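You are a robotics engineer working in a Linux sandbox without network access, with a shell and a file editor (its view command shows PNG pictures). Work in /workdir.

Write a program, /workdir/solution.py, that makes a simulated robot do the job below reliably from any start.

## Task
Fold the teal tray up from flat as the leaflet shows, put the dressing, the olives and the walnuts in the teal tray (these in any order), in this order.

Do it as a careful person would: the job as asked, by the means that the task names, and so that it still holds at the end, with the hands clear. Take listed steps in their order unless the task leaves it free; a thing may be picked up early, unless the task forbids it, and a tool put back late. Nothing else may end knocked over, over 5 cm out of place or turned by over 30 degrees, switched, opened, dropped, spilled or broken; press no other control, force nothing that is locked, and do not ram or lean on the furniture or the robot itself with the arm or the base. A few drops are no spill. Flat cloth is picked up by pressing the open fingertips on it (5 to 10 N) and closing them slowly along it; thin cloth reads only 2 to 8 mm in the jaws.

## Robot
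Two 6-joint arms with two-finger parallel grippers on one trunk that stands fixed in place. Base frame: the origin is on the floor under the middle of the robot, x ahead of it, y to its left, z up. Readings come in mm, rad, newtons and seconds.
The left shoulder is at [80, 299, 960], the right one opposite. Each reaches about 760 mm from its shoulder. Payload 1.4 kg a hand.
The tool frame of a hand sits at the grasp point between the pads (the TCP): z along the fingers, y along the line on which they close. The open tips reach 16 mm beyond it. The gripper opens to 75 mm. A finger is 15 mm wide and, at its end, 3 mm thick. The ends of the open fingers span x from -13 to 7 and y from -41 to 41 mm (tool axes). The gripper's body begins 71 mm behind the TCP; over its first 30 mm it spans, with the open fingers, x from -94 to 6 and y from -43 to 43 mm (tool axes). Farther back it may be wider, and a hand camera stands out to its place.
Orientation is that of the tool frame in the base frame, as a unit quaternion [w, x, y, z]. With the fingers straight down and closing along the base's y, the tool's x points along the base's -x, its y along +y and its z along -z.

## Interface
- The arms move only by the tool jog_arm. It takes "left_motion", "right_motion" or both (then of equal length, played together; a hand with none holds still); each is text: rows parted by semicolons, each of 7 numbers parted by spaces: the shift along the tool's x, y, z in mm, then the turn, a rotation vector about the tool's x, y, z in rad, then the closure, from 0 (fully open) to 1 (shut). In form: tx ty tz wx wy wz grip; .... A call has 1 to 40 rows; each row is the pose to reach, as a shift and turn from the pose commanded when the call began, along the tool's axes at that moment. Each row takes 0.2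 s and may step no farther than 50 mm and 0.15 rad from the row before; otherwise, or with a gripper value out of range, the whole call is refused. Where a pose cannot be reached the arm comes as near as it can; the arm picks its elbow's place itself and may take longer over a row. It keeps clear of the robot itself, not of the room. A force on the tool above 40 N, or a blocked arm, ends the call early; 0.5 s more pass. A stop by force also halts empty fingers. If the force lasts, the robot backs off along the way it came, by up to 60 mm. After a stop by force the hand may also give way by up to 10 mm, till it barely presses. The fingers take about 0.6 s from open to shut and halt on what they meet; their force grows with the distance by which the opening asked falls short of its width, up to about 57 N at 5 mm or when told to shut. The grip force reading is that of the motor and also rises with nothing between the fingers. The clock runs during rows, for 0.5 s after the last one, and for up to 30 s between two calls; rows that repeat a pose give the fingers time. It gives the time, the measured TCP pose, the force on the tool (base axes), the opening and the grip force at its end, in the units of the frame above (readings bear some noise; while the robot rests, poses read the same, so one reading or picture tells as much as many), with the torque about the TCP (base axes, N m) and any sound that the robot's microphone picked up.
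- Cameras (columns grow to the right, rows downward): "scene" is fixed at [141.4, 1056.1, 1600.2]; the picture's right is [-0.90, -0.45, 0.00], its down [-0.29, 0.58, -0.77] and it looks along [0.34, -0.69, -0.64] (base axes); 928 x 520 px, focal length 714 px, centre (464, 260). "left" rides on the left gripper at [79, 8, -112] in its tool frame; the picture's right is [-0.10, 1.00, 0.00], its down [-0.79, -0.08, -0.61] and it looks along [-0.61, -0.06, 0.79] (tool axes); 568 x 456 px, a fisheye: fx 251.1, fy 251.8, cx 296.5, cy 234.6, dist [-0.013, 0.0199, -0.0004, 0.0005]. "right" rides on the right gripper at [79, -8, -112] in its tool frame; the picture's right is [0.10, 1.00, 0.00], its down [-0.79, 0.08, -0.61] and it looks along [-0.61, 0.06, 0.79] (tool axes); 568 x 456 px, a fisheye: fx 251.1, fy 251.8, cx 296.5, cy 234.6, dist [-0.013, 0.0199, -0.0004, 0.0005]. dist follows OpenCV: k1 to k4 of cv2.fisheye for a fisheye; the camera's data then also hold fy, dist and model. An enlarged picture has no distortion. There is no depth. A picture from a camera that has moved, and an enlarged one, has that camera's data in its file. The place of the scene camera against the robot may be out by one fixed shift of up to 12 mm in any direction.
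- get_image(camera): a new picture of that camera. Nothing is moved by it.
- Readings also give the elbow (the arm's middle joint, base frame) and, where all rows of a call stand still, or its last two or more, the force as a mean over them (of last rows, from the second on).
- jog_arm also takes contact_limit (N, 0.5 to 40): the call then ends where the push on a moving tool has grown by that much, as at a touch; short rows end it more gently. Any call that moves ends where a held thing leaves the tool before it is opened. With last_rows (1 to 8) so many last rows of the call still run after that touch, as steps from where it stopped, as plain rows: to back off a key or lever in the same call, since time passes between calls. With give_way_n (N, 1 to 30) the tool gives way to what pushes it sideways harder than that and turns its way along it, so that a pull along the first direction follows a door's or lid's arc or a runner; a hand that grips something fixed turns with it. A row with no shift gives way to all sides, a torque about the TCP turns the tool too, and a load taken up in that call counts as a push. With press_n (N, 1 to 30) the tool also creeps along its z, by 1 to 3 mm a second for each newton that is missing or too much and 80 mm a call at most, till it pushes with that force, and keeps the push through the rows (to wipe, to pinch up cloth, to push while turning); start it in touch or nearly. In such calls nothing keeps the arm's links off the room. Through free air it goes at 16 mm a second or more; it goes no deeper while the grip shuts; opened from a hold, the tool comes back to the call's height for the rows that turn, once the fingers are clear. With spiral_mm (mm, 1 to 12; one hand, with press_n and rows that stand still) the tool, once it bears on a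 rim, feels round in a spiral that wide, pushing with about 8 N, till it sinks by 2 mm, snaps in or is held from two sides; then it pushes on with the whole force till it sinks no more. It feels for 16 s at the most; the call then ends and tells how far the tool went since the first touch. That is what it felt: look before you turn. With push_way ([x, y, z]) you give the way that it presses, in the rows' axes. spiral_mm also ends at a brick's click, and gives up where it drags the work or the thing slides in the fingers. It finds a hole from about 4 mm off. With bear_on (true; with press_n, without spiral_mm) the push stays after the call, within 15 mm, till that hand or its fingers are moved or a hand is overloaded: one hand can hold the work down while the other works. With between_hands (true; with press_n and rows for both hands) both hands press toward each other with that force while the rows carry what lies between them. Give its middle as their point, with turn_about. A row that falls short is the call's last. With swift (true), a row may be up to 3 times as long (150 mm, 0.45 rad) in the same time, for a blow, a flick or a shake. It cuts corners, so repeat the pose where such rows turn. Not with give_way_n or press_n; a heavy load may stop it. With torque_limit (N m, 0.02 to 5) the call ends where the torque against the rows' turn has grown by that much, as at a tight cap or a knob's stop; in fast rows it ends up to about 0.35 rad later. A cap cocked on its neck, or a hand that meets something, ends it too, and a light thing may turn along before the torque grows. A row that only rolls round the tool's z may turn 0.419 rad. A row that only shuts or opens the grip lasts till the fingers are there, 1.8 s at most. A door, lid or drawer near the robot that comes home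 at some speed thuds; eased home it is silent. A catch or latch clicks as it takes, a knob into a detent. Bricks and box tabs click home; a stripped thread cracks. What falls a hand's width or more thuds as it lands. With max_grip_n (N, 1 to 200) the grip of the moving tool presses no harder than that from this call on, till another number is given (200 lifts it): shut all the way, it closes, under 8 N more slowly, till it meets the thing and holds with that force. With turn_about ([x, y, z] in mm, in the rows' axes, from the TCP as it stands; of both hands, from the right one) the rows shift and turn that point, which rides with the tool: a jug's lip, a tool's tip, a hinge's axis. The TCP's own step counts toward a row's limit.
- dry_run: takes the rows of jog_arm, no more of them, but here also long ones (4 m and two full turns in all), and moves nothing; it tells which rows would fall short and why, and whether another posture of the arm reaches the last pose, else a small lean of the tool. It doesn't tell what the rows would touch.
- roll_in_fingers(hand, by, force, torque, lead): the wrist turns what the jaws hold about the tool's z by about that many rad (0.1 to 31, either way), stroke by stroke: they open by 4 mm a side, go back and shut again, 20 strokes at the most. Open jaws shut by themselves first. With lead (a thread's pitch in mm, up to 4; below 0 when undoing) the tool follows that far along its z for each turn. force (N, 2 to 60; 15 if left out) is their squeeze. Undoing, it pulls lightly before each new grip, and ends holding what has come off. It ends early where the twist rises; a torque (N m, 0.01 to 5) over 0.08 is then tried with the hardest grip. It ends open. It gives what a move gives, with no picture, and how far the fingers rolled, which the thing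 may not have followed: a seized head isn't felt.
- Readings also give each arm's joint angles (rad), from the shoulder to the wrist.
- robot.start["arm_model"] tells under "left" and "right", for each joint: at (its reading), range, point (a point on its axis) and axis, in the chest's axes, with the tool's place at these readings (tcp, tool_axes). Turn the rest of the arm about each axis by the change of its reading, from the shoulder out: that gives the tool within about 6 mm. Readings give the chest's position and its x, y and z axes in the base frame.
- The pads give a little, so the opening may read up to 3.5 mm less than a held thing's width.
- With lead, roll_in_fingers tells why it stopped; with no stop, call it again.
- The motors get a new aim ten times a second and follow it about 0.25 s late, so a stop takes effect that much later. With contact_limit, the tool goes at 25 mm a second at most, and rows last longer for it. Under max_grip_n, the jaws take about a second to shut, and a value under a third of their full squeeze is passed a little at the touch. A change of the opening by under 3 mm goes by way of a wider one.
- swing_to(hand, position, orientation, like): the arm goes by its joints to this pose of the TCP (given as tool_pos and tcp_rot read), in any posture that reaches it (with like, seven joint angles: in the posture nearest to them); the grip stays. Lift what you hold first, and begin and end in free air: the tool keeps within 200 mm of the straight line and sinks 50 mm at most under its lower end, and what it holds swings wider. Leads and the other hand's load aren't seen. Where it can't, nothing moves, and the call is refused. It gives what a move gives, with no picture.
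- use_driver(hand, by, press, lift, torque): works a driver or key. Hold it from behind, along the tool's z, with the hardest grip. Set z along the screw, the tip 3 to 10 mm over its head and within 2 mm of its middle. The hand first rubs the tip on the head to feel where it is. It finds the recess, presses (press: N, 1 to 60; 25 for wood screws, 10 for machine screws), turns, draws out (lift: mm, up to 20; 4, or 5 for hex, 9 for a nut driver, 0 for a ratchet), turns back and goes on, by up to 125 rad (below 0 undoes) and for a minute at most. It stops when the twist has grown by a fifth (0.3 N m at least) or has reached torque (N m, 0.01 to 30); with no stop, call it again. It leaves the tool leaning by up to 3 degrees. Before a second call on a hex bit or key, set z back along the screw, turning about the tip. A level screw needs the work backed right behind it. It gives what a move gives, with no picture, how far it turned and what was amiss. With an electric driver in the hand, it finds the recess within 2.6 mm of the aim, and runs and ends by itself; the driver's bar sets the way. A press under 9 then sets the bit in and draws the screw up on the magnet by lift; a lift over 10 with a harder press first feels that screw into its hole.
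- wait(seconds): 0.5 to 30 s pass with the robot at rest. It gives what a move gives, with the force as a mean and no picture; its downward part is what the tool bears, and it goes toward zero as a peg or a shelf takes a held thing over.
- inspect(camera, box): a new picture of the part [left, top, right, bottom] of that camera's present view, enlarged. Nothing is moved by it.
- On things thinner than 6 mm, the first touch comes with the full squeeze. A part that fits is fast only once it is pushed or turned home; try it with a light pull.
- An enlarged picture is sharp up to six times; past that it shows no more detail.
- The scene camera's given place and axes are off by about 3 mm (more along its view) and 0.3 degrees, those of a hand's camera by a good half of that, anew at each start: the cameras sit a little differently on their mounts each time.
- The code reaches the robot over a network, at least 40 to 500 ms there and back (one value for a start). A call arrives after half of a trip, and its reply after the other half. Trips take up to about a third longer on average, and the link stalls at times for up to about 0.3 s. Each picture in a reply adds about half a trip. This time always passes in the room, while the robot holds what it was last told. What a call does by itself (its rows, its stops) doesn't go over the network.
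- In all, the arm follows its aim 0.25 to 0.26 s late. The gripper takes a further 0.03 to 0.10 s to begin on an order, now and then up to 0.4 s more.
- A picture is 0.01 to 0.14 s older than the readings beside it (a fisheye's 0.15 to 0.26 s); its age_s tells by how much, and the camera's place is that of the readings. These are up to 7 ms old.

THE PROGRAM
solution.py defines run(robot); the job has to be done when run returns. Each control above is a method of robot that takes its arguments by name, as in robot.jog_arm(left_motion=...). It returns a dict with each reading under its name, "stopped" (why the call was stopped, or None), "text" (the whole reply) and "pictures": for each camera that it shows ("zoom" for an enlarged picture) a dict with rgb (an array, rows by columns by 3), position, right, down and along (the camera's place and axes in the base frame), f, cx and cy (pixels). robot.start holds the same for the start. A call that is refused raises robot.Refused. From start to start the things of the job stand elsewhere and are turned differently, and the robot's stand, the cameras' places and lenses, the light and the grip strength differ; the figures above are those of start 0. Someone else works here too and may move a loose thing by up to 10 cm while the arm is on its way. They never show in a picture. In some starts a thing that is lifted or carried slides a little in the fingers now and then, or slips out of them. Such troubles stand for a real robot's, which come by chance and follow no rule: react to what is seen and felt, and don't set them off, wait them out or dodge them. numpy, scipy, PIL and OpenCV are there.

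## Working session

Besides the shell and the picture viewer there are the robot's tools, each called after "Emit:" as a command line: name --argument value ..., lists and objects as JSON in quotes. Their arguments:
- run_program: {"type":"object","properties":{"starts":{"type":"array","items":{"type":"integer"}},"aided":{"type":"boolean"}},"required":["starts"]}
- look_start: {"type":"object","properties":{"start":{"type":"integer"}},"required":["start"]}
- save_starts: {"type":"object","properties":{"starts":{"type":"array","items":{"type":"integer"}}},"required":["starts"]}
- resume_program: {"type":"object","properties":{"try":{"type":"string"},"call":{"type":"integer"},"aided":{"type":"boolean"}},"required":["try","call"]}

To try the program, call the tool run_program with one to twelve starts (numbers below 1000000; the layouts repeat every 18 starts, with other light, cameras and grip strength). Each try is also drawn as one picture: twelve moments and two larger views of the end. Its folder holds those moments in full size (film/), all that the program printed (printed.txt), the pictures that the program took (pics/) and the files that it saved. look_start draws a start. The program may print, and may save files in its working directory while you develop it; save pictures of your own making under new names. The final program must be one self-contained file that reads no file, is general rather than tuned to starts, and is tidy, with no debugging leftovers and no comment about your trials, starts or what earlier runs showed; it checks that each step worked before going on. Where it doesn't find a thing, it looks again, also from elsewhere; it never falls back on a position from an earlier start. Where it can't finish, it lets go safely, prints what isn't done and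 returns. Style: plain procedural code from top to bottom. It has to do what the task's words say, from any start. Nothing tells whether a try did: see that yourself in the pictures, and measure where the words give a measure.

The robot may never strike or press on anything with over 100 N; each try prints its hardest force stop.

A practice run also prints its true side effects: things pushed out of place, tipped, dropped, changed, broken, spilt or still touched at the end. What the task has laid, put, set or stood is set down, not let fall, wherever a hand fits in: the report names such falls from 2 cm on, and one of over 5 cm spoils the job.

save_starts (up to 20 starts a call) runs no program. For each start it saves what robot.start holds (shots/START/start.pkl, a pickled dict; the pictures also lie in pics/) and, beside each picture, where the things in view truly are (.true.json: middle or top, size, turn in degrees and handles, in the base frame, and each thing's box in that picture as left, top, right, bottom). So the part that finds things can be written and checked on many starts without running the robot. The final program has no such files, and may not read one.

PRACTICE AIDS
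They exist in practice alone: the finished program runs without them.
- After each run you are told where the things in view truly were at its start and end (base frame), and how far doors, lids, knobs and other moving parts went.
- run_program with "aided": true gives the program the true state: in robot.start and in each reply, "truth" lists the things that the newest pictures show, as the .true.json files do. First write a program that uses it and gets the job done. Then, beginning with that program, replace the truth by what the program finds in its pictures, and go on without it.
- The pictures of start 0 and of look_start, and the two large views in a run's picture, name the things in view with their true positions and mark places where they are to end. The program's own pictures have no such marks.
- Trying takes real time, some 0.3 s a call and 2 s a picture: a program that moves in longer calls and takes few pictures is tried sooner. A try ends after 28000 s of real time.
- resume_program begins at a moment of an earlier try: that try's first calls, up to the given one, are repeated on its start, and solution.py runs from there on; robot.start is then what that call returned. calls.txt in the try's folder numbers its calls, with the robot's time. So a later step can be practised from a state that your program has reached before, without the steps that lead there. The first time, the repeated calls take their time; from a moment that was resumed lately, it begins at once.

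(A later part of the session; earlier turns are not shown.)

```bash
cd /workdir/src; cat p2.py; cat p3.py; cat p9.py; cat dbg.py; cat ../lg.sh
```

```text
# ------------------------------------------------------------------ survey

def require(condition, failure):
    if not condition:
        raise RuntimeError(failure)


def find_blank():
    """Find the flat blank and the table's edge through the left hand's camera."""
    for place in (None, (300, 150, 1040), (330, 320, 1040), (330, 0, 1040)):
        if place:
            glide('left', pose(place, lean(0, 10)), closure=0)
        view = take_picture('left')
        fit = fit_tray(view, search_tray(view, on_table(450, 150, 90), {}, 300, 90), {})
        if well_seen(fit):
            correction = levelling(view, fit.tray)
            view.pose, tray = correction @ view.pose, correction @ fit.tray
            S.tray = {hand: on_table(*tray[:2, 3], yaw_of(tray) % 180) for hand in HANDS}
            S.edge = find_table_edge(view, tray)
            return
    raise RuntimeError('the blank was not found')


def survey_jars(names, foot=TABLE + BOARD):
    """Look for jars from one place after another; gives the lids' middles by name."""
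    found = {}
    for y, azimuth, tilt in ((-200, 5, 22), (-230, 5, 42), (-350, 0, 15), (-100, 25, 25), (None,) * 3):
        if y is not None:
            glide('right', pose([330, y, 1060], lean(azimuth, tilt)), closure=0)
        view = take_picture('scene' if y is None else 'right')
        fit = fit_tray(view, search_tray(view, S.tray['left'], S.angles, 45, 10), S.angles)
        if well_seen(fit, 0.8) and y is not None:
            view.pose = levelling(view, fit.tray) @ view.pose
        for name in names:
            lid = None if name in found else find_lid(view, name, foot)
            if lid is not None:
                found[name] = lid
        note('survey', view, found)
        if len(found) == len(names):
            break
    return found


def park_right():
    S.command['right'] = start = measured('right')
    glide('right', raised(start, max(0, 940 - start[2, 3])), pose([300, -170, 990], lean(35, 20)))


def clear_of_jars(x, jars):
    """The y at which the blank, and the right hand at work on it, keep clear of the jars."""
    beside = [lid[1] + 275 - max(0, abs(lid[0] - x) - 90) for lid in jars.values()]
    return min(max([140, *beside]), 200, 560 - 0.85 * x)


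def rest_pose(hand):
    """Over the hand's own end of the tray, from where its camera sees all the panels."""
    return at(hand, [END[hand] * 70, 0, 85], from_end(hand, 36))


def watch(hand, free=()):
    """Go to the rest pose and find the tray again, wherever it has got to."""
    for height in (0, 70, 150):
        goal = raised(rest_pose(hand), height)
        start = S.command[hand]
        far = gap_between(start, goal)[0] > 160
        over = max(start[2, 3], goal[2, 3] + 70 * far)
        glide(hand, raised(start, over - start[2, 3]), raised(goal, over - goal[2, 3]), goal, closure=1)
        before = S.tray[hand]
        if look(hand, free, span=150):
            if gap_between(before, S.tray[hand])[0] > 30:
                S.tray[OTHER[hand]] = S.tray[hand]
            return
    raise RuntimeError('the tray was lost from sight')


# --------------------------------------------------------- sliding the blank

def hover(hand, u, height, travel=(0, 0, 0)):
    """Bring shut fingers over a spot on the blank's middle line, no more tilted than reach demands."""
    spot = apply(S.tray[hand], [u, 0, 0])
    for tilt in range(15, 56, 5):
        axes = lean(azimuth_to(hand, spot), tilt)
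        if all(in_reach(hand, placed(spot + way, axes, HEEL)) for way in (travel, [0, 0, height])):
            break
    return arrive(hand, [u, 0, height], rot_z(-yaw_of(S.tray[hand])) @ axes,
                  within=4 + height / 4, closure=1, span=150)


def drag(spots, shift, turn):
    """Press fingertips on the flat blank, each at its u, and slide it by a shift and a turn."""
    travel, count = {}, int(max(np.linalg.norm(shift) / 10, abs(turn) / 3)) + 3
    for hand, u in spots.items():
        arm = u * S.tray[hand][:3, 0] * [1, 1, 0]
        travel[hand] = [shift * part + rot_z(turn * part) @ arm - arm for part in np.linspace(0, 1, count)]
        last = travel[hand][-1] - travel[hand][-2]
        travel[hand].append(travel[hand][-1] + 6 * last / (np.linalg.norm(last) + 0.3))
        if not (hover(hand, u, 110, travel[hand][-1]) and hover(hand, u, 15, travel[hand][-1])):
            return
    move({hand: [raised(S.command[hand], -tip_in_tray(hand)[2])] for hand in spots}, step=6, hold=3, press_n=4)
    goals = {hand: apply(measured(hand), HEEL) + travel[hand][-1] for hand in spots}
    trails = {hand: (S.command[hand] - measured(hand))[:3, 3] for hand in spots}
    move({hand: [pose(way) @ S.command[hand] for way in travel[hand]] for hand in spots}, press_n=4)
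    for _ in range(3):
        short = {hand: (goals[hand] - apply(measured(hand), HEEL)) * [1, 1, 0] for hand in spots}
        note('short', short, [S.reading[h + '_wrist_force'] for h in spots])
        if not 5 < max(map(np.linalg.norm, short.values())) < 90:
            break
        move({hand: [pose(short[hand]) @ S.command[hand]] for hand in spots}, step=6, press_n=4)
    slack = {hand: (trails[hand] - (S.command[hand] - measured(hand))[:3, 3]) * [1, 1, 0] for hand in spots}
    move({hand: [pose(slack[hand] + [0, 0, z]) @ S.command[hand] for z in (3, 20, 90)] for hand in spots}, step=25)
    for hand, tray in S.tray.items():
        S.tray[hand] = pose(shift) @ turned_about(tray[:3, 3], rot_z(turn)) @ tray


def slide_blank(goal):
    """Bring the flat blank to where both hands can work on it."""
    for _ in range(8):
        require(hover('left', 0, 110) or hover('left', 0, 220), 'the blank was lost from sight')
        tray = S.tray['right'] = S.tray['left']
        shift, turn = (goal - tray)[:3, 3] * [1, 1, 0], yaw_of(goal) - yaw_of(tray)
        note('slide', shift, turn)
        if np.linalg.norm(shift) < 12 and abs(turn) < 6:
            return
        room = vec(max(0, S.edge + 35 + 125 * abs(tray[0, 0]) - goal[0, 3]), 0, 0)
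        if abs(turn) < 6 or np.linalg.norm(shift + room) > 45:
            drag({'left': 0}, shift + room, 0)
        else:
            drag({'left': 125, 'right': -125}, shift, turn)
            park_right()
    raise RuntimeError('the blank could not be slid into reach')


# ---------------------------------------------------------- the long walls

def press_down(hand, spot, axes, force, outward):
    """The rows that bring a fingertip down on the card and make it bear on it."""
    return [at(hand, [*spot, CARD], axes)] + [
        pushing(hand, [*spot, CARD], axes, vec(0, outward, -force) * part) for part in (0.3, 0.65, 1)]


def lift_off(hand, spot, axes, height):
    move({hand: [at(hand, [*spot, z], axes) for z in (CARD, 8, height)]}, step=20)


def crease_wall(wall):
    """One hand holds a long wall flat; the other swings the rest of the blank up from its far rim."""
    side = -wall[1]
    lifter, holder = ('right', 'left') if side > 0 else ('left', 'right')
    tilt, u, spot = (14, -70, (0, -64)) if side > 0 else (20, 80, (-18, 64))
    axes, holding = from_end(lifter, tilt), from_end(holder, 36)
    point = HEEL + [0, -2.2 * side * np.sign(axes[1, 1]), 0]

    glide(lifter, at(lifter, [u, side * 105, 55], axes, point), closure=1)
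    arrive(holder, [*spot, 45], holding, within=30, closure=1, span=150)
    held = max(0, S.angles[wall] - 2)
    arrive(holder, [*spot, 8 + held / 2], holding, within=3)
    look(lifter, span=45)
    rim = 92 * vec(*cos_sin(held)) + 42 * vec(*cos_sin(max(0, S.angles['wall', side]) + held))
    radius, slope = np.linalg.norm(rim), np.degrees(np.arctan2(rim[1], rim[0]))
    flat = rim[1] < 14
    low = 0 if flat else rim[1] - 12
    v = rim[0] - 46 + (rim[1] - low) * 0.2
    arrive(lifter, [u, side * (v + 3 if held < 1 else 94), low + 5], axes, point, within=1.5)

    def at_rim(out, z, inward, down):
        return pushing(lifter, [u, side * (v + out), low + z], axes, vec(0, -side * inward, -down * flat), point)

    def swung(angle, inward):
        c, s = cos_sin(angle + slope)
        return pushing(lifter, [u, side * (radius * c - 46), radius * s - rim[1] + low + sunk], axes,
                       vec(0, -side * inward, 0), point)

    move({holder: press_down(holder, spot, holding, 30, 5 * side),
          lifter: [S.command[lifter], at_rim(3, 3, 0, 0), at_rim(2, 0, 0, 0), at_rim(2, 0, 0, 10)]})
    sunk = np.clip(tip_in_tray(lifter, point)[2], -4, 3) if flat else 0
    share = 1 if rim[1] < 6 else 0.65
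    nudges = [(5, 7), (9, 7), (13, 7), (13, 7), (9, 10), (5, 14), (5, 14), (9, 11)]
    move({lifter: [at_rim(0, sunk, inward * share, down * share) for inward, down in nudges]})
    note('tip', 'push', lifter, point)
    arc = [angle for angle in (0.7, 2, 4, 6.5, 9, 12, 15, *range(18, 62, 4)) if angle + slope < 62]
    move({lifter: [at_rim(0, sunk, 9 * share, down) for down in (6, 2)] + [swung(a, 9 * share) for a in arc]})
    dwell(4)
    note('tip', 'top', lifter, point)
    move({lifter: [swung(52 - slope, 4), swung(42 - slope, 0), at(lifter, [u, side * 105, 55], axes, point)]})
    lift_off(holder, spot, holding, 50)
    glide(holder, rest_pose(holder))
    S.angles[wall] = max(S.angles[wall], 20)
    glide(lifter, raised(S.command[lifter], 25), rest_pose(lifter))
    watch('left', WALLS)


def raise_wall(wall):
    """One hand holds the floor down; the other pushes a creased wall up and well past upright."""
    side = wall[1]
    pusher, holder = ('right', 'left') if side > 0 else ('left', 'right')
    ramp, u, spot = 20 * (side > 0), -55 * side, (20 * side, -16 * side)
    axes, holding = rot_x(-ramp) @ from_end(pusher, 40), from_end(holder, 39)
    point = HEEL + [0, -2.2 * side * np.sign(axes[1, 1]), 0]

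    def push(v, z, inward, down=0):
        return pushing(pusher, [u, side * v, z], axes, vec(0, -side * inward, -down), point)

    def contact(angle):
        c, s = cos_sin(max(angle, 5))
        z = np.clip(42 * s - 14, 3, 26)
        return 46 + 42 * c + (42 * s - z) * max(np.tan(np.radians(12 - ramp)), -c / s) + s, z

    def rise(angle, share=1):
        return push(*contact(angle), share * min(9, (2.4 + angle / 55) / cos_sin(max(angle, 5))[1] + 2))

    def reached():
        return side * tip_in_tray(pusher, point)[1]

    glide(pusher, at(pusher, [u - 20 * side, side * 105, 65], axes, point), closure=1)
    arrive(holder, [*spot, 60], holding, within=5, closure=1, span=150)
    move({holder: [at(holder, [*spot, z], holding) for z in (50, 30, 12, 5)]
          + press_down(holder, spot, holding, 30, 4 * side)})
    note('tip', 'press', holder, HEEL)
    look(pusher)
    start = S.angles[wall]
    v, z = contact(start)
    arrive(pusher, [u, side * (v + 6), z], axes, point, within=3)
    angles = np.r_[start, np.arange(start + 3, 55, 4), np.arange(max(58, start + 6), 88, 6)]
    move({pusher: [rise(start, 0.3), rise(start, 0.7)] + [rise(angle) for angle in angles]})
    note('tip', '80', pusher, point)
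    if reached() < 68:
        move({pusher: [push(44, 26, 6), push(40, 25, 6, 1), push(36, 24, 6, 1), push(32, 23, 6, 2),
                       push(28, 22, 5.5, 3), push(24, 21, 4.5, 3)]}, hold=1)
        v = 24
        for _ in range(3):
            if reached() < 25:
                break
            v -= min(reached() - 20, 10)
            move({pusher: [push(v, 21, 4.5, 3)]}, step=4, hold=1)
        move({pusher: [push(v, min(21, 0.47 * (46 - reached()) - 1.5), 4.5, 6)]}, step=2, hold=1)
        dwell(7)
        note('tip', 'top', pusher, point)
        move({pusher: [push(28, 21, 3, 2), push(38, 22, 2), push(50, 24, 0)]}, step=25)
        S.angles[wall] = 82
    move({pusher: [at(pusher, [u, side * 75, 32], axes, point),
                   at(pusher, [u - 10 * side, side * 75, 65], axes, point)]}, step=25)
    lift_off(holder, spot, holding, 65)
    glide(holder, rest_pose(holder))
    glide(pusher, rest_pose(pusher))
    watch('left', WALLS + [('ear', end, side) for end in (1, -1)])


def repeat_until(name, angle, step, *arguments):
    """Do a step until the crease it works on is seen to rest at the angle or more."""
    for _ in range(4):
        if S.angles[name] >= angle:
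            return
        step(*arguments)
        note('step', step.__name__, name)
    require(S.angles[name] >= angle, 'the %s did not stay bent' % name[0])


def fold_long_walls():
    watch('left')
    watch('right')
    for wall in WALLS:
        repeat_until(wall, 16, crease_wall, wall)
    for wall in WALLS:
        repeat_until(wall, 78, raise_wall, wall)


# ------------------------------------------------- holding the tray by a wall

def pinch(hand, wall, u, tilt):
    """Take a long wall between the fingers; it then stands upright."""
    axes = from_end(hand, tilt)
    for _ in range(3):
        v = wall[1] * (46 + 20 * cos_sin(S.angles[wall])[0])
        if arrive(hand, [u, v, 65], axes, TIP, closure=0.55, span=150):
            glide(hand, at(hand, [u, v, 13], axes, TIP), speed=25)
            set_fingers(hand, 1)
            note('tip', 'pinch', hand, TIP)
            if 0.4 < finger_gap(hand) < 4:
                return
            let_go(hand)
    raise RuntimeError('a wall of the tray could not be taken hold of')


def let_go(hand):
    set_fingers(hand, 0.6)
    glide(hand, raised(S.command[hand], 65))
    S.command[hand] = measured(hand)


def carry(shift, turn):
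    """Lift the tray a little by its near wall, shift and turn it, and set it down."""
    pinch('left', NEAR, -30 if turn > 45 else 0, 0)
    tray, held = S.tray['left'], inv(S.tray['left']) @ S.command['left']
    inward = min(0, S.edge + 115 - tray[0, 3] - shift[0] / 2) * (turn > 45)
    frames = [pose(shift * part + [inward * np.sin(np.pi * part) ** 2, 0, 0]) @ tray @ pose(axes=rot_z(turn * part))
              for part in np.linspace(0, 1, 13)]
    if glide('left', *[raised(frame @ held, 16) for frame in frames], speed=35):
        glide('left', frames[-1] @ held, speed=15)
    note('tip', 'carried', 'left', TIP)
    now = measured('left') @ inv(held)
    S.tray['left'] = pose([*now[:2, 3], tray[2, 3]], tray[:3, :3] @ rot_z(yaw_of(now) - yaw_of(tray)))
    let_go('left')


def bring(goal, reverse=False):
    """Set the tray down at a goal, its other end toward the left hand if reversed."""
    park_right()
    for _ in range(5):
        tray = S.tray['left']
        shift = (goal - tray)[:3, 3] * [1, 1, 0]
        turn = (yaw_of(goal) + 180 * reverse - yaw_of(tray) + 90) % 360 - 90
        note('mark', 'bring', shift, turn)
        if np.linalg.norm(shift) < 20 and abs(turn) < 9:
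            break
        carry(shift, turn)
        require(any(arrive('left', [0, 0, height], from_end('left', 0), within=30, span=150)
                    for height in (100, 180)), 'the tray was lost from sight')
    else:
        raise RuntimeError('the tray could not be moved')
    if reverse:
        S.tray['left'] = S.tray['left'] @ pose(axes=rot_z(180))
        S.angles = {(name[0], *(-sign for sign in name[1:])): angle for name, angle in S.angles.items()}
        glide('left', *[at('left', [0, 0, 110], lean(azimuth, 0)) for azimuth in (0, -60, -120)])
    S.tray['right'] = S.tray['left']
    watch('left', WALLS + [name for name in EARS if S.angles[name] < 45])


# ------------------------------------------------------------------ the ends

def tuck_ear(ear):
    """The right hand holds a wall upright; the left sweeps its ear round into the tray."""
    side, axes = ear[2], lean(-90, 20)
    wall = ('wall', side)

    def sweep(*spots):
        move({'left': [at('left', [u, side * v, 10], axes, TIP) for u, v in spots]}, step=5)

    glide('left', at('left', [133, 0, 80], axes, TIP), closure=1)
    pinch('right', wall, -30, 32)
    glide('right', raised(S.command['right'], 4), speed=10)
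    resting, S.angles[wall] = S.angles[wall], 90
    c, s = cos_sin(min(0, S.angles[ear]))
    for height, within in ((55, 6), (10, 3)):
        arrive('left', [103 + 32 * c, side * (72 - 32 * s), height], axes, TIP, within, span=45 * (height > 10))
    sweep((135, 62), (134, 40), (132, 30), (128, 11), (85, 11), (72, 14), (72, 28))
    dwell(2)
    note('tip', 'ear', 'left', TIP)
    move({'left': [at('left', [74, side * 10, z], axes, TIP) for z in (10, 65)]}, step=15)
    glide('right', raised(S.command['right'], -4), speed=10)
    let_go('right')
    glide('right', raised(rest_pose('right'), 10))
    S.angles[wall], S.angles[ear] = resting, 90
    watch('left', WALLS + [ear])


def crease_flap():
    """Tip the tray up on its left end, so that the table bends the flap there."""
    park_right()
    pinch('left', NEAR, 15, 4)
    tray, held = S.tray['left'], inv(S.tray['left']) @ S.command['left']
    path = [tray @ pose([0, 0, 3]) @ turned_about([105, 0, 0], rot_y(angle)) @ held
            for angle in np.linspace(0, 70, 10)]
    glide('left', *path, speed=25)
    dwell(5)
    note('tip', 'tipped', 'left', TIP)
    glide('left', *path[-2::-1], tray @ held, speed=25)
    let_go('left')
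    S.angles['outer', 1] = 38
    watch('left', WALLS + [('outer', 1)])


def roll_flap():
    """The right hand holds the tray; the left forks the flap up, rolls it over and clicks it home."""
    def fork(u, z, tilt, gap):
        axes = rot_y(tilt) @ lean(-90, 15)
        outer_finger = TIP + [0, -np.sign(axes[0, 1]) * gap / 2, 0]
        return at('left', [u, 0, z], axes, outer_finger), 1 - gap / 75

    start, closure = fork(130, 110, 0, 42)
    glide('left', raised(S.command['left'], 30), start, closure=closure)
    watch('right')
    pinch('right', NEAR, -30, 32)
    resting, S.angles[NEAR] = S.angles[NEAR], 90
    look('left', [('outer', 1)], span=45)
    c, s = cos_sin(S.angles['outer', 1])
    u, z = 121 + 88 * c, 88 * s - 22
    glide('left', fork(u, z + 58, 22, 42)[0])
    look('left', [('outer', 1)])
    glide('left', fork(u, z, 22, 42)[0])
    move({'left': [fork(150, z + 14, 22, 42), fork(125, 70, 22, 42), fork(104, 75, 22, 42)]}, step=8, hold=1)
    for leg in ((90, 73), (78, 65)), ((71, 54), (69, 43)):
        move({'left': [fork(*spot, 22, 42) for spot in leg]}, step=3, hold=1)
    for leg in (((71, 39, 19, 42), (72, 35, 17, 38.5)), ((74, 30, 14, 35), (77, 26, 12, 31.5)),
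                ((80, 22, 9, 28), (83, 19, 7, 24.5)), ((87, 15, 5, 21), (90, 12, 3, 17), (94, 11, 0, 13))):
        move({'left': [fork(*spot) for spot in leg]}, hold=2)
        note('tip', 'roll', 'left', TIP)
    shut, clicks = fork(100, 11, 0, 6)[0], S.clicks
    move({'left': [(shut, 1)]}, hold=3, max_grip_n=35)
    note('tip', 'shut', 'left', TIP)
    for depth in (6, 8, 10):
        move({'left': [shut]}, step=3, hold=5, max_grip_n=6)
        move({'left': [raised(shut, -depth)]}, step=1.5, hold=3, max_grip_n=6)
        note('tip', 'seat', 'left', TIP)
        if S.clicks > clicks:
            break
    move({'left': [(shut, 0.7)]}, hold=4, max_grip_n=200)
    glide('left', raised(shut, 80))
    let_go('right')
    glide('right', raised(rest_pose('right'), 10))
    S.angles[NEAR] = resting
    S.angles.update({('outer', 1): 90, ('top', 1): 90, ('inner', 1): 90})
    watch('left', WALLS)
    note('step', 'roll', S.clicks - clicks)
    require(S.clicks > clicks, 'no click')


def fold_ends(station):
    for reverse in (False, True):
        bring(station, reverse)
        watch('right')
        for side in (1, -1):
            repeat_until(('ear', 1, side), 70, tuck_ear, ('ear', 1, side))
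    for reverse in (False, True):
        bring(station, reverse)
        repeat_until(('outer', 1), 25, crease_flap)
        roll_flap()


def begin(robot):
    S.robot, S.reading, S.clicks = robot, robot.start, 0
    chest = np.array(robot.start['chest position'])
    S.arm = {hand: read_arm(robot.start['arm_model'][hand], chest) for hand in HANDS}
    S.command = {hand: measured(hand) for hand in HANDS}
    S.closure = dict.fromkeys(HANDS, 0.0)
    S.angles = dict.fromkeys(WALLS + EARS + FLAPS, 0.0)


def run(robot):
    begin(robot)
    try:
        find_blank()
        jars = survey_jars(JARS)
        x = max(S.edge + 107, 345)
        y = clear_of_jars(x, jars)
        note('goal', S.edge, x, y)
        slide_blank(on_table(x, y, 93))
        fold_long_walls()
        fold_ends(on_table(max(S.edge + 70, 350), y, 78))
    except RuntimeError as failure:
        print('Not done:', failure)
import pickle
np.set_printoptions(precision=0,suppress=True,linewidth=200)
D=SimpleNamespace(truth=None,known={},looks=[],calls=0,last=None,flip=1,raw={})
def thing(n):
    for t in D.truth or ():
        if t['name']==n: return t
def tang():
    t=thing('teal tray')
    if not t or not hasattr(S,'tray'): return D.known
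    B=S.tray['left']; y=min((t['yaw'],t['yaw']+180),key=lambda y:-np.cos(np.radians(y))*B[0,0]-np.sin(np.radians(y))*B[1,0])
    B=on_table(*t['centre'][:2],y); D.B=B
    for x in D.truth:
        if 'now' in x:
            p=apply(inv(B),x['pivot']); n=x['name']; u,v=int(np.sign(p[0])),int(np.sign(p[1]))
            D.raw[n]=x['now']
            D.known[('ear',u,v) if 'ear' in n else ('outer',u) if 'outer' in n else ('top',u) if 'top' in n else ('inner',u) if 'inner' in n else ('wall',v)]=x['now']
    return D.known
def astr(a,short=False):
    g=lambda *k:'%.0f'%a[k] if k in a else '?'
    s='W %s %s'%(g('wall',-1),g('wall',1))
    return s if short else s+''.join(' |%s %s o%s t%s i%s'%(g('ear',e,-1),g('ear',e,1),g('outer',e),g('top',e),g('inner',e)) for e in(1,-1))
def tstr():
    a=tang(); t=thing('teal tray')
    return ('(%d %d y%d t%d) '%(*t['centre'][:2],t['yaw']%180,t['tilt']) if t else '')+astr(a,all(abs(v)<8 for k,v in a.items() if k[0]!='wall'))
def log(*a):
    with open('log.txt','a') as f: print('%d %.0fs'%(D.calls,S.reading['time_s']),*a,file=f)
def save():
    pickle.dump(D.looks,open('looks.pkl','wb'))
def note(kind,*a):
    if kind=='reply':
        r=a[0]; D.calls+=1
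        if r.get('truth'): D.truth=r['truth']
        extra=[l for l in r['text'].split('\n') if not l.startswith(('left_','right_','left joints','right joints','chest','time_s','stops so far','scene','picture'))]
        if extra and 'left_tool_pos' in r and not r.get('pictures'): log('  !',[l[:150] for l in extra])
    elif kind=='look':
        h,view,free,fit=a; tr=dict(tang())
        D.looks.append(dict(call=D.calls,hand=h,lens={k:v for k,v in view.lens.items() if k!='rgb'},png=cv2.imencode('.png',view.lens['rgb'])[1],prior=S.tray[h],angles=dict(S.angles),free=list(free),true=tr,tool=measured(h),fit=vars(fit),B=getattr(D,'B',None)))
        log('   look',h[0],fit.edges,'%.2f'%fit.overlap,'' if well_seen(fit) else 'BAD','d%.0f'%gap_between(S.tray[h],fit.tray)[0],apply(inv(fit.tray)@measured(h),HEEL),' '.join('%s%s=%.0f/%.0f'%(k[0][0],''.join('+-'[x<0] for x in k[1:]),fit.angles.get(k,0),tr.get(k,-99)) for k in free))
    elif kind=='tip':
        tag,h,p=a; I=inv(S.tray[h])
        if VERBOSE: took(S.robot.get_image(camera=h))
        log('  ',tag,h[0],tip_in_tray(h,p),'c',apply(I@S.command[h],p),'F',I[:3,:3]@S.reading[h+'_wrist_force'],'g',finger_gap(h),tstr() if VERBOSE else '')
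    elif kind=='lid': pass
    elif kind=='survey':
        log('survey',{n:(p-[*thing(n)['centre'][:2],thing(n)['foot_top_z'][1]] if thing(n) else p) for n,p in a[1].items()})
    elif kind=='step': log('STEP',*a,'est',astr(S.angles),'TRUE',tstr())
    else: log(kind,*a,tstr())
    if kind in('step','slide','mark'):
        with open('state_%d.pkl'%D.calls,'wb') as f: pickle.dump({k:v for k,v in vars(S).items() if k not in('robot','reading')},f)
VERBOSE=True
_run=run
def run(robot):
    D.truth=robot.start.get('truth')
    try: _run(robot)
    finally: save()
#!/bin/sh
# brief log: no good looks
for d in "$@"; do echo "== $d"; grep -v -e "look [lr] [0-9]* [01]\.[0-9]*  d" -e " short {" /workdir/runs/$d/log.txt | cut -c1-200; done
```

```bash
cd /workdir; ls runs | tail -12; ./lg.sh 059_start0 059_start5 2>&1 | head -120; ls dev; wc -l dev/w.py
```

```text
051_start2
052_start2
053_start2
054_start2
055_start2
056_start2
057_start0
057_start17
057_start5
058_start17
059_start0
059_start5
== 059_start0
3 4s survey {'dressing': array([-1., 14., -3.]), 'olives': array([-2., 18., -0.]), 'walnuts': array([ 2., 26., -6.])}
3 4s goal 356.0 463.0 166.45 (541 275 y82 t0) W -0 -0
5 7s slide [ -81. -107.   -0.] 8.807342162575395 (541 275 y82 t0) W -0 -0
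17 24s slide [-11. -13.  -0.] 10.348628370567866 (474 184 y81 t0) W 0 0
31 44s   ! ["right hand out of reach, approached as far as the arm can: row 3 (row 3: the arm can't take that pose from this posture; short by 17.0 mm and 0.0 rad)"]
32 46s   ! ['left hand out of reach, approached as far as the arm can: row 6 (row 6: the arm would meet the other arm; short by 3.0 mm and 0.017 rad)']
33 46s slide [-1.  2. -0.] -0.04946049737965552 (464 170 y91 t0) W 0 0
53 71s    push r [-73.  84.  -4.] c [-69.  59.  -5.] F [-3. 10.  7.] g 0.0 (464 170 y91 t0) W 0 0
54 75s   ! ["right hand out of reach, approached as far as the arm can: row 17 (row 17: the arm can't take that pose from this posture; short by 5.0 mm and 0.0 rad"]
56 79s    top r [-73.  34.  96.] c [-65.  13. 100.] F [-2.  4.  4.] g 0.0 (479 170 y91 t48) W 48 5
57 80s   ! ["right hand out of reach, approached as far as the arm can: row 1 (row 1: the arm can't take that pose from this posture; short by 9.0 mm and 0.07 rad)"]
60 85s   ! ["right hand out of reach, approached as far as the arm can: row 2 (row 2: the arm can't take that pose from this posture; short by 8.0 mm and 0.0 rad)"]
62 87s STEP crease_wall ('wall', -1) est W 26 1 |0 0 o0 t0 i0 |0 0 o0 t0 i0 TRUE (479 171 y95 t0) W 25 1
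79 104s    push l [ 80. -84.   8.] c [ 81. -59.   5.] F [-1. -6.  1.] g 0.0 (479 170 y95 t0) W 28 -0
82 113s    top l [ 80.  -2. 105.] c [ 81.  11. 103.] F [ 0. -4.  1.] g 0.0 (460 168 y95 t54) W 43 54
88 122s STEP crease_wall ('wall', 1) est W 23 26 |0 0 o0 t0 i0 |0 0 o0 t0 i0 TRUE (477 170 y94 t0) W 25 25
95 130s    press r [-27.  21.  -8.] c [-65.  29. -40.] F [ 0.  2. 26.] g 0.0 (477 170 y94 t0) W 25 25
102 138s    80 l [ 56. -45.  26.] c [ 55. -32.  25.] F [ 1. -5.  1.] g 0.0 (477 170 y94 t0) W 96 25
106 150s    top l [ 55. -24.  14.] c [61. -2.  3.] F [ 1. -4.  7.] g 0.0 (477 170 y94 t0) W 145 25 |-17 0 o0 t0 i0 |-17 0 o0 t0 i-0
113 160s STEP raise_wall ('wall', -1) est W 88 26 |-3 0 o0 t0 i0 |0 0 o0 t0 i0 TRUE (478 171 y94 t0) W 86 25
118 166s    press l [26. -4. -4.] c [ 51.  20. -26.] F [-2. -3. 24.] g 0.0 (478 171 y94 t0) W 86 25
123 170s    look r 88 0.89 BAD d14 [-73.  93.   1.] 
125 174s    80 r [-56.  43.  31.] c [-55.  30.  37.] F [-2.  5.  0.] g 0.0 (478 171 y94 t0) W 86 92
129 186s    top r [-58.  14.  16.] c [-66.  19.   5.] F [-0.  1.  6.] g 0.0 (478 171 y94 t0) W 86 144 |-4 -13 o0 t0 i0 |-4 -13 o0 t0 i-0
136 196s STEP raise_wall ('wall', 1) est W 88 85 |-3 0 o0 t0 i0 |0 -3 o0 t0 i0 TRUE (478 171 y94 t0) W 86 85
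137 197s   ! ["right hand out of reach, approached as far as the arm can: row 3 (row 3: the arm can't take that pose from this posture; short by 19.0 mm and 0.0 rad)"]
137 197s mark bring [-51.  -6.  -0.] -18.14129791405803 (478 171 y94 t0) W 86 85
138 199s   ! ['left hand out of reach, approached as far as the arm can: row 6 (row 6: the arm would meet the other arm; short by 4.0 mm and 0.035 rad)']
140 200s   ! ['left hand out of reach, approached as far as the arm can: row 1 (row 1: the arm would meet the other arm; short by 7.0 mm and 0.052 rad)']
142 201s   ! ['left hand out of reach, approached as far as the arm can: row 1 (row 1: the arm would meet the other arm; short by 8.0 mm and 0.052 rad)']
144 202s   ! ['left hand out of reach, approached as far as the arm can: row 1 (row 1: the arm would meet the other arm; short by 7.0 mm and 0.052 rad)']
146 204s   ! ['left hand out of reach, approached as far as the arm can: row 1 (row 1: the arm would meet the other arm; short by 5.0 mm and 0.017 rad)']
148 205s    pinch l [15. 31. 76.] c [14. 32. 72.] F [ 0.  2. -0.] g 0.0 (478 171 y94 t0) W 86 85
151 210s   ! ['left hand out of reach, approached as far as the arm can: row 3 (row 3: the arm would meet the other arm; short by 27.0 mm and 0.052 rad)']
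153 211s   ! ['left hand out of reach, approached as far as the arm can: row 1 (row 1: the arm would meet the other arm; short by 14.0 mm and 0.017 rad)']
155 212s   ! ['left hand out of reach, approached as far as the arm can: row 1 (row 1: the arm would meet the other arm; short by 13.0 mm and 0.017 rad)']
157 213s   ! ['left hand out of reach, approached as far as the arm can: row 1 (row 1: the arm would meet the other arm; short by 13.0 mm and 0.017 rad)']
159 214s   ! ['left hand out of reach, approached as far as the arm can: row 1 (row 1: the arm would meet the other arm; short by 4.0 mm and 0.0 rad)']
161 216s    pinch l [ 18.  37. 111.] c [ 17.  37. 107.] F [ 6. -2. -1.] g 0.0 (478 171 y94 t0) W 86 85
164 220s   ! ['left hand out of reach, approached as far as the arm can: row 2 (row 2: the arm would meet the other arm; short by 31.0 mm and 0.017 rad)']
166 221s   ! ['left hand out of reach, approached as far as the arm can: row 1 (row 1: the arm would meet the other arm; short by 11.0 mm and 0.0 rad)']
168 222s   ! ['left hand out of reach, approached as far as the arm can: row 1 (row 1: the arm would meet the other arm; short by 10.0 mm and 0.0 rad)']
170 224s   ! ['left hand out of reach, approached as far as the arm can: row 1 (row 1: the arm would meet the other arm; short by 11.0 mm and 0.0 rad)']
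172 225s   ! ['left hand out of reach, approached as far as the arm can: row 1 (row 1: the arm would meet the other arm; short by 3.0 mm and 0.0 rad)']
174 226s    pinch l [ 42.  54. 159.] c [ 41.  53. 156.] F [ 13.  -2. -11.] g 0.0 (478 171 y94 t0) W 86 85
176 229s   ! ['stopped in row 4 (right hand): the force on the tool passed its limit at 40 N (the readings are from after the stop); the commanded pose is now the me']
== 059_start5
3 4s survey {'dressing': array([-1., -8.,  2.]), 'olives': array([ 3., -4., -2.]), 'walnuts': array([ 6.,  1., -3.])}
3 4s goal 160.0 345 171.70089556187995 (330 266 y109 t0) W -0 -0
5 6s slide [ 23. -95.   0.] -17.12701821858066 (330 266 y109 t0) W -0 -0
17 24s slide [ 14. -59.   0.] -16.91037068294827 (339 229 y109 t0) W 0 0
28 40s slide [  8. -40.   0.] -16.82534946593789 (344 209 y109 t0) W 0 0
45 69s slide [19. -6.  0.] -10.809794419779962 (333 175 y103 t0) W 0 0
62 96s slide [20. -5.  0.] -10.342172775522585 (332 173 y103 t0) W 0 0
79 124s slide [19. -4.  0.] -9.619930160099898 (332 172 y102 t0) W 0 0
96 151s slide [19. -4.  0.] -9.311282408637396 (333 172 y102 t0) W 0 0
113 178s slide [18. -3.  0.] -9.047648235585271 (333 172 y102 t0) W 0 0
caps.npy
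col.py
e1.py
e10.py
e11.py
e12.py
e13.py
e14.py
e15.py
e16.py
e17.py
e18.py
e19.py
e2.py
e20.py
e21.py
e22.py
e23.py
e24.py
e25.py
e26.py
e27.py
e28.py
e3.py
e4.py
e5.py
e6.py
e7.py
e8.py
e9.py
feas.py
feas2.py
fitc.py
fitc2.py
fitc3.py
fitc4.py
fitk.py
lay.py
lib.py
mk.sh
old_crease.py
ortho.py
probeD.pkl
st.py
t1.py
t2.py
t3.py
vis.py
w.py
140 dev/w.py
```

```bash
cd /workdir; cat dev/w.py; cat dev/lay.py; cat dev/col.py | head -60
```

```text
SIDE={'left':-1,'right':1}
OTHER={'left':'right','right':'left'}
OFF=A([4,0,16.5])
W=[('wall',1),('wall',-1)]
def cs(a): return np.cos(np.radians(a)),np.sin(np.radians(a))
def side(h,d): return lean(90+90*-SIDE[h],d)
def bend(h,N=30,H=9):
    """the other hand holds its wall flat, h swings the rest of the blank up about that wall's crease"""
    o=OTHER[h]; s=SIDE[h]; R=side(h,14 if s>0 else 20); Ro=side(o,36); u=-70 if s>0 else 80; uo=0 if s>0 else -18
    off=A([4,-2.2*s*np.sign(R[1,1]),16.5])
    a0=max(0,S.a.get(('wall',s),0)); b=max(0,S.a.get(('wall',-s),0)-2); top=60
    edge=92*A(cs(b))+42*A(cs(a0+b)); r=np.linalg.norm(edge); t0=np.degrees(np.arctan2(edge[1],edge[0]))
    low=max(0,edge[1]-12); k=low<2; low*=not k; v0=edge[0]-46+(edge[1]-low)*0.2
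    glide(h,at(h,u,s*105,45,R,off),grip=1)
    arrive(o,uo,-s*64,45,Ro,off=OFF,free=W,tol=30,grip=1)
    arrive(o,uo,-s*64,8+b/2,Ro,off=OFF,free=W,tol=3)
    sync(h); look(h,W,quiet=True)
    arrive(h,u,s*(v0+3 if b<1 else 94),low+5,R,off=off,free=W,tol=1.5)
    z0=0
    P=lambda dv,z,Hn,Nn:push(h,u,s*(v0+dv),low+z+z0,R,[0,-s*Hn,-Nn*k],off)
    go(**{o:[at(o,uo,-s*64,1.5,Ro,OFF)]+[push(o,uo,-s*64,1.5,Ro,[0,s*5*f,-N*f],OFF) for f in(0.3,0.65,1)],h:[S.cmd[h],P(3,3,0,0),P(2,0,0,0),P(2,0,0,10)]},step=49)
    if k: z0=np.clip(xf(inv(S.B[h])@meas(h),off)[2],-4,3)
    def arc(a,Hn):
        c,n=cs(a+t0); return push(h,u,s*(r*c-46),r*n-edge[1]+low+z0,R,[0,-s*Hn,0],off)
    f=1 if edge[1]<6 else 0.65
    go(**{h:[P(0,0,Hn*f,Nn*f) for Hn,Nn in[(5,7),(9,7),(13,7),(13,7),(9,10),(5,14),(5,14),(H,11)]]},step=49); tshow(h,'push',off)
    go(**{h:[P(0,0,H*f,6),P(0,0,H*f,2)]+[arc(a,H*f) for a in[0.7,2,4,6.5,9,12,15,*range(18,70,4)] if a+t0<top+2]},step=49); tshow(h,'top',off); dwell(4)
    go(**{h:[arc(top-t0-8,4),arc(top-t0-18,0),at(h,u,s*105,55,R,off)]},step=49)
    go(**{o:[at(o,uo,-s*64,1.5,Ro,OFF),at(o,uo,-s*64,8,Ro,OFF),at(o,uo,-s*66,30,Ro,OFF),at(o,s*40,-s*100,45,Ro,OFF)]},step=20,hold=1)
    print('rest',angles()[:32]); S.a.update(tang()); sync()
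    for k in SIDE: look(k,W,quiet=True)
    print({k:round(S.a[k]) for k in W}); S.a.update(tang())
    return S.a[('wall',-s)]>13
def press(o,u,v,N=30,H=0,free=W,high=60,le=36):
    Ro=side(o,le)
    arrive(o,u,v,high,Ro,off=OFF,free=free,tol=5,grip=1)
    go(**{o:[at(o,u,v,z,Ro,OFF) for z in(high-10,30,12,5,1.5)]+[push(o,u,v,1.5,Ro,[0,H*f,-N*f],OFF) for f in(0.3,0.65,1)]},step=49); tshow(o,'press',OFF)
    S.pressed=u,v,Ro
def unpress(o,high=70):
    u,v,Ro=S.pressed
    go(**{o:[at(o,u,v,1.5,Ro,OFF),at(o,u,v,8,Ro,OFF),at(o,u,v,high,Ro,OFF)]},step=20,hold=1)
def dwell(t): took(S.robot.wait(seconds=t))
def fold(h,N=30,top=155):
    """the other hand holds the base, h pushes its wall up and over"""
    o=OTHER[h]; s=SIDE[h]; tl=20*(s>0); R=Rx(-tl)@side(h,40); u=-s*55; uo=s*20; k=('wall',s)
    off=A([4,-2.2*s*np.sign(R[1,1]),16.5])
    glide(h,at(h,u-s*20,s*105,60,R,off),grip=1)
    press(o,uo,-s*16,N,s*4,le=39)
    sync(h); look(h,W,quiet=True)
    P=lambda v,z,H,N=0:push(h,u,s*v,z,R,[0,-s*H,-N],off)
    def spot(a):
        c,n=cs(a); z=np.clip(42*n-14,3,26); return 46+42*c+(42*n-z)*max(np.tan(np.radians(12-tl)),-c/n)+n,z
    rise=lambda a,f=1:P(*spot(a),f*min(9,(2.4+a/55)/cs(a)[1]+2))
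    now=lambda:xf(inv(S.B[h])@meas(h),off)*[1,s,1]
    for t in range(2):
        a0=S.a[k]; v,z=spot(a0)
        arrive(h,u,s*(v+6),z,R,off=off,free=W,tol=3)
        go(**{h:[rise(a0,0.3),rise(a0,0.7),rise(a0)]+[rise(a) for a in np.r_[np.arange(a0+3,55,4),np.arange(max(58,a0+6),88,6)]]},step=49); tshow(h,'80',off)
        if now()[1]<68:
            go(**{h:[P(44,26,6),P(40,25,6,1),P(36,24,6,1),P(32,23,6,2),P(28,22,5.5,3),P(24,21,4.5,3)]},step=49,hold=1); tshow(h,'in',off)
            more=0
            for i in range(3):
                if now()[1]<25: break
                more+=now()[1]-20; go(**{h:P(24-more,21,4.5,3)},step=4,hold=1); tshow(h,'more',off)
            z=1.5+(46-now()[1])*np.tan(np.radians(180-top))-3
            go(**{h:P(24-more,min(z,21),4.5,6)},step=2,hold=1); dwell(7); tshow(h,'top',off)
            go(**{h:[P(28,21,3,2),P(38,22,2),P(50,24,0)]},step=25)
        go(**{h:[at(h,u,s*75,32,R,off),at(h,u-s*10,s*75,60,R,off),at(h,u-s*20,s*10,75,R,off)]},step=25,hold=1)
        sync(h); S.a.update(tang()); look(h,W); print('rest',angles())
        S.a.update(tang())
        if S.a[k]>86: break
        glide(h,at(h,u-s*10,s*85,65,R,off))
    unpress(o)
MID=A([-2.5,0,16.5])
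def grab(h,u,s,le,lift=0):
    R=side(h,le); v=s*(46+20*cs(S.a['wall',s])[0])
    arrive(h,u,v,62,R,off=MID,free=W,tol=4,grip=0.55)
    glide(h,at(h,u,v,12,R,MID),speed=25); go(**{h:(None,1)},hold=2); tshow(h,'grab',MID)
    S.lift=lift
    if lift:
        glide(h,up(S.cmd[h],lift),speed=10)
        for k in SIDE: S.B[k]=up(S.B[k],lift-2)
def letgo(h):
    if S.lift:
        glide(h,up(S.cmd[h],-S.lift),speed=10)
        for k in SIDE: S.B[k]=up(S.B[k],2-S.lift)
    go(**{h:(None,0.6)},hold=2); glide(h,up(S.cmd[h],55)); sync(h)
def ears(h):
    o=OTHER[h]; e=-SIDE[h]; R=lean(-90,20); E=[('ear',e,1),('ear',e,-1)]
    P=lambda u,v,z=10:at(h,e*u,v,z,R,MID)
    glide(h,[up(S.cmd[h],15),P(133,0,75)],grip=1)
    for s in(1,-1):
        grab(o,-e*30,s,32,4)
        c,n=cs(min(0,S.a['ear',e,s])); u=103+32*c; v=72-32*n
        arrive(h,e*u,s*v,55,R,off=MID,free=W+E,tol=6)
        arrive(h,e*u,s*v,10,R,off=MID,free=W+E,tol=3)
        go(**{h:[P(135,s*62),P(134,s*40)]},step=5); tshow(h,'ear0',MID)
        go(**{h:[P(132,s*30),P(128,s*11)]},step=5); tshow(h,'ear1',MID); snap(h,half=150)
        go(**{h:[P(85,s*11)]},step=5); tshow(h,'ear2',MID); snap(h,half=150)
        go(**{h:[P(72,s*14),P(72,s*28)]},step=5,hold=1); dwell(2); tshow(h,'ear3',MID); snap(h,half=150)
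        go(**{h:[P(74,s*10),P(74,s*10,60),P(120,0,70)]},step=15,hold=1)
        letgo(o)
        S.a.update(tang()); sync(h); look(h,W+E); print(angles()); S.a.update(tang())
def prebend(h,top=70):
    """h takes a long wall and tips the tray up on its own end, so that the table bends the flap"""
    o=OTHER[h]; e=-SIDE[h]; R=side(h,4); s=1; u=e*15
    glide(o,[up(S.cmd[o],60),at(o,-e*230,120,200,side(o,25),OFF)])
    arrive(h,u,s*48,70,R,off=MID,free=W,tol=4,grip=0.55)
    glide(h,at(h,u,s*47,14,R,MID),speed=25); go(**{h:(None,1)},hold=3); tshow(h,'grip',MID); sync(h)
    T=S.cmd[h]; B=S.B[h]
    def P(a,z=3):
        D=B@tr(e*105,0,z)@pose([0,0,0],Ry(e*a))@tr(-e*105,0,0)@inv(B); return D@T
    glide(h,[P(0)]+[P(a) for a in np.linspace(8,top,9)],speed=25); dwell(5); tshow(h,'tipped',MID); pic('scene')
    glide(h,[P(a) for a in np.linspace(top-8,0,9)]+[T],speed=25); tshow(h,'down',MID)
    go(**{h:(None,0.6)},hold=2); glide(h,up(T,70)); S.a.update(tang()); sync(h); look(h,W+[('outer',e)]); print(angles())
def roll(h):
    o=OTHER[h]; e=-SIDE[h]; R0=lean(-90,15); F=[('outer',e)]
    def P(u,z,b,g):
        R=Ry(e*b)@R0; return at(h,e*u,0,z,R,A([-2.5,-e*np.sign(R[0,1])*g/2,16.5])),1-g/75
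    c,n=cs(S.a['outer',e]); u0=105+88*c+16; z0=88*n-22
    glide(h,[up(S.cmd[h],30),P(130,100,0,42)[0]],grip=P(0,0,0,42)[1])
    glide(o,at(o,-e*30,48,110,side(o,32),OFF),grip=0.55); sync(o); look(o,F)
    grab(o,-e*30,1,32); S.a['wall',1]=90
    sync(h); look(h,F)
    glide(h,P(u0,90,22,42)[0]); sync(h); look(h,F,tag='r0')
    glide(h,P(u0,z0,22,42)[0])
    def rep(t,p=1):
        g=S.r[h+'_finger_gap']; snap(h,half=150) if p else 0; t in('up','45','90','105','125') or tshow(h,t,A([-2.5,-e*np.sign(R0[0,1])*g/2,16.5]))
    go(**{h:[P(u0,z0,22,42),P(150,z0+14,22,42),P(125,70,22,42),P(104,75,22,42)]},step=8,hold=1); rep('up')
    go(**{h:[P(90,73,22,42),P(78,65,22,42)]},step=3,hold=1); rep('45')
    go(**{h:[P(71,54,22,42),P(69,43,22,42)]},step=3,hold=1); rep('90')
    go(**{h:[P(71,39,19,42),P(72,35,17,38.5)]},step=49,hold=2); rep('105')
    go(**{h:[P(74,30,14,35),P(77,26,12,31.5)]},step=49,hold=2); rep('125')
    go(**{h:[P(80,22,9,28),P(83,19,7,24.5)]},step=49,hold=2); rep('145')
    go(**{h:[P(87,15,5,21),P(90,12,3,17),P(94,11,0,13)]},step=49,hold=1); rep('near')
    go(**{h:(P(100,11,0,6)[0],1)},hold=3,max_grip_n=35); rep('shut')
    go(**{h:(P(100,3,0,6)[0],1)},step=2,hold=1); rep('seat')
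    go(**{h:(P(100,12,0,6)[0],0.8)},hold=2,max_grip_n=200); rep('open')
    go(**{h:(P(100,12,0,6)[0],0.6)},hold=2); rep('open')
    glide(h,up(S.cmd[h],80)); letgo(o); rep('end')
import json,glob,numpy as np
EDGE=dict(enumerate([355, 206, 300, 303, 208, 111, 305, 123, 305, 303, 156, 304, 257, 204, 206, 300, 257, 255]))
LAY={}
for k in range(18):
    d={}
    for f in glob.glob('/workdir/shots/%d/pics/*.true.json'%k):
        for t in json.load(open(f))['things']: d[t['name']]=t
    LAY[k]=d
if __name__=='__main__':
  for k,d in LAY.items():
    g=lambda n:'(%d,%d)'%tuple(d[n]['centre'][:2]) if n in d else '-'
    y=lambda n:'%d'%(d[n]['yaw']%180) if n in d else ''
    print(k,EDGE[k],'tray',g('teal tray'),y('teal tray'),'| D',g('dressing'),'O',g('olives'),'W',g('walnuts'),'| board',g('prep board'),y('prep board'),'| leaf',g('tray leaflet'),y('tray leaflet'))
from scipy.spatial import cKDTree
def capsule(p,q,r,d=12):
    p=A(p,float);q=A(q,float);n=max(2,int(np.linalg.norm(q-p)/d)+1)
    return np.c_[np.linspace(p,q,n),np.full(n,r)]
def handballs(gap=0):
    b=[]
    for s in(1,-1):
        for z,x0,t in[(15,-9,2.4),(8,-14,3.5),(0,-22,5),(-15,-36,8),(-30,-50,13),(-45,-70,20),(-60,-92,26)]:
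            b.append(capsule([5.5-t/2,s*(gap/2+t/2),z],[x0+t/2,s*(gap/2+t/2),z],t/2,max(3,t/2)))
    for y in np.linspace(-35,35,6): b.append(capsule([-84,y,-81],[-5,y,-81],12.5))
    b+=[capsule([-44,0,-110],[-44,0,-170],31),capsule([-10,0,-115],[80,0,-128],8,8),[[88,0,-121,23]]]
    return np.concatenate(b)
def balls(h,q,gap=0):
    T,P,X=S.arm[h].fk(q); b=handballs(gap); b=np.c_[xf(T,b[:,:3]),b[:,3]]
    X=X*(1 if h=='left' else -1)
    return np.concatenate([b,capsule(P[4]+X[4]*8,P[4]+X[4]*28,36),capsule(P[4]+X[4]*10,P[3],33),capsule(P[3]-X[3]*12,P[3]+X[3]*12,36),capsule(P[3],P[2]+unit(np.cross(X[2],P[3]-P[2]))*50,34),capsule(P[2],P[1],45)])
def clearance(a,b):
    return (np.linalg.norm(a[:,None,:3]-b[None,:,:3],axis=2)-a[:,None,3]-b[None,:,3]).min()
def solve(h,T):
    arm=S.arm[h]; p=xf(T,[-44,0,-166]); a=-np.arctan2(p[1]-arm.pt[0][1],p[0]-60)
    best=None
    for r in(0,1.5,-1.5):
        q,e=arm.ik(T,[a,0.6,1.5,0.8,1.57,r])
        if best is None or e<best[1]: best=q,e
        if e<0.1: break
    q,e=best
    return q,e,np.minimum(q-arm.rng[:,0],arm.rng[:,1]-q).min()

def brief(h,r):
    q,e,m=r; return 'X' if e>0.5 else 'el%.2f j5 %.2f j6 %.2f j7 %.2f'%(q[2],q[3],q[4],q[5])
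def check(TL,TR,gl=0,gr=0):
    a=solve('left',TL); b=solve('right',TR); bl=balls('left',a[0],gl); br=balls('right',b[0],gr)
    return 'L[%s] R[%s] clear %.0f'%(brief('left',a),brief('right',b),clearance(bl,br))
```

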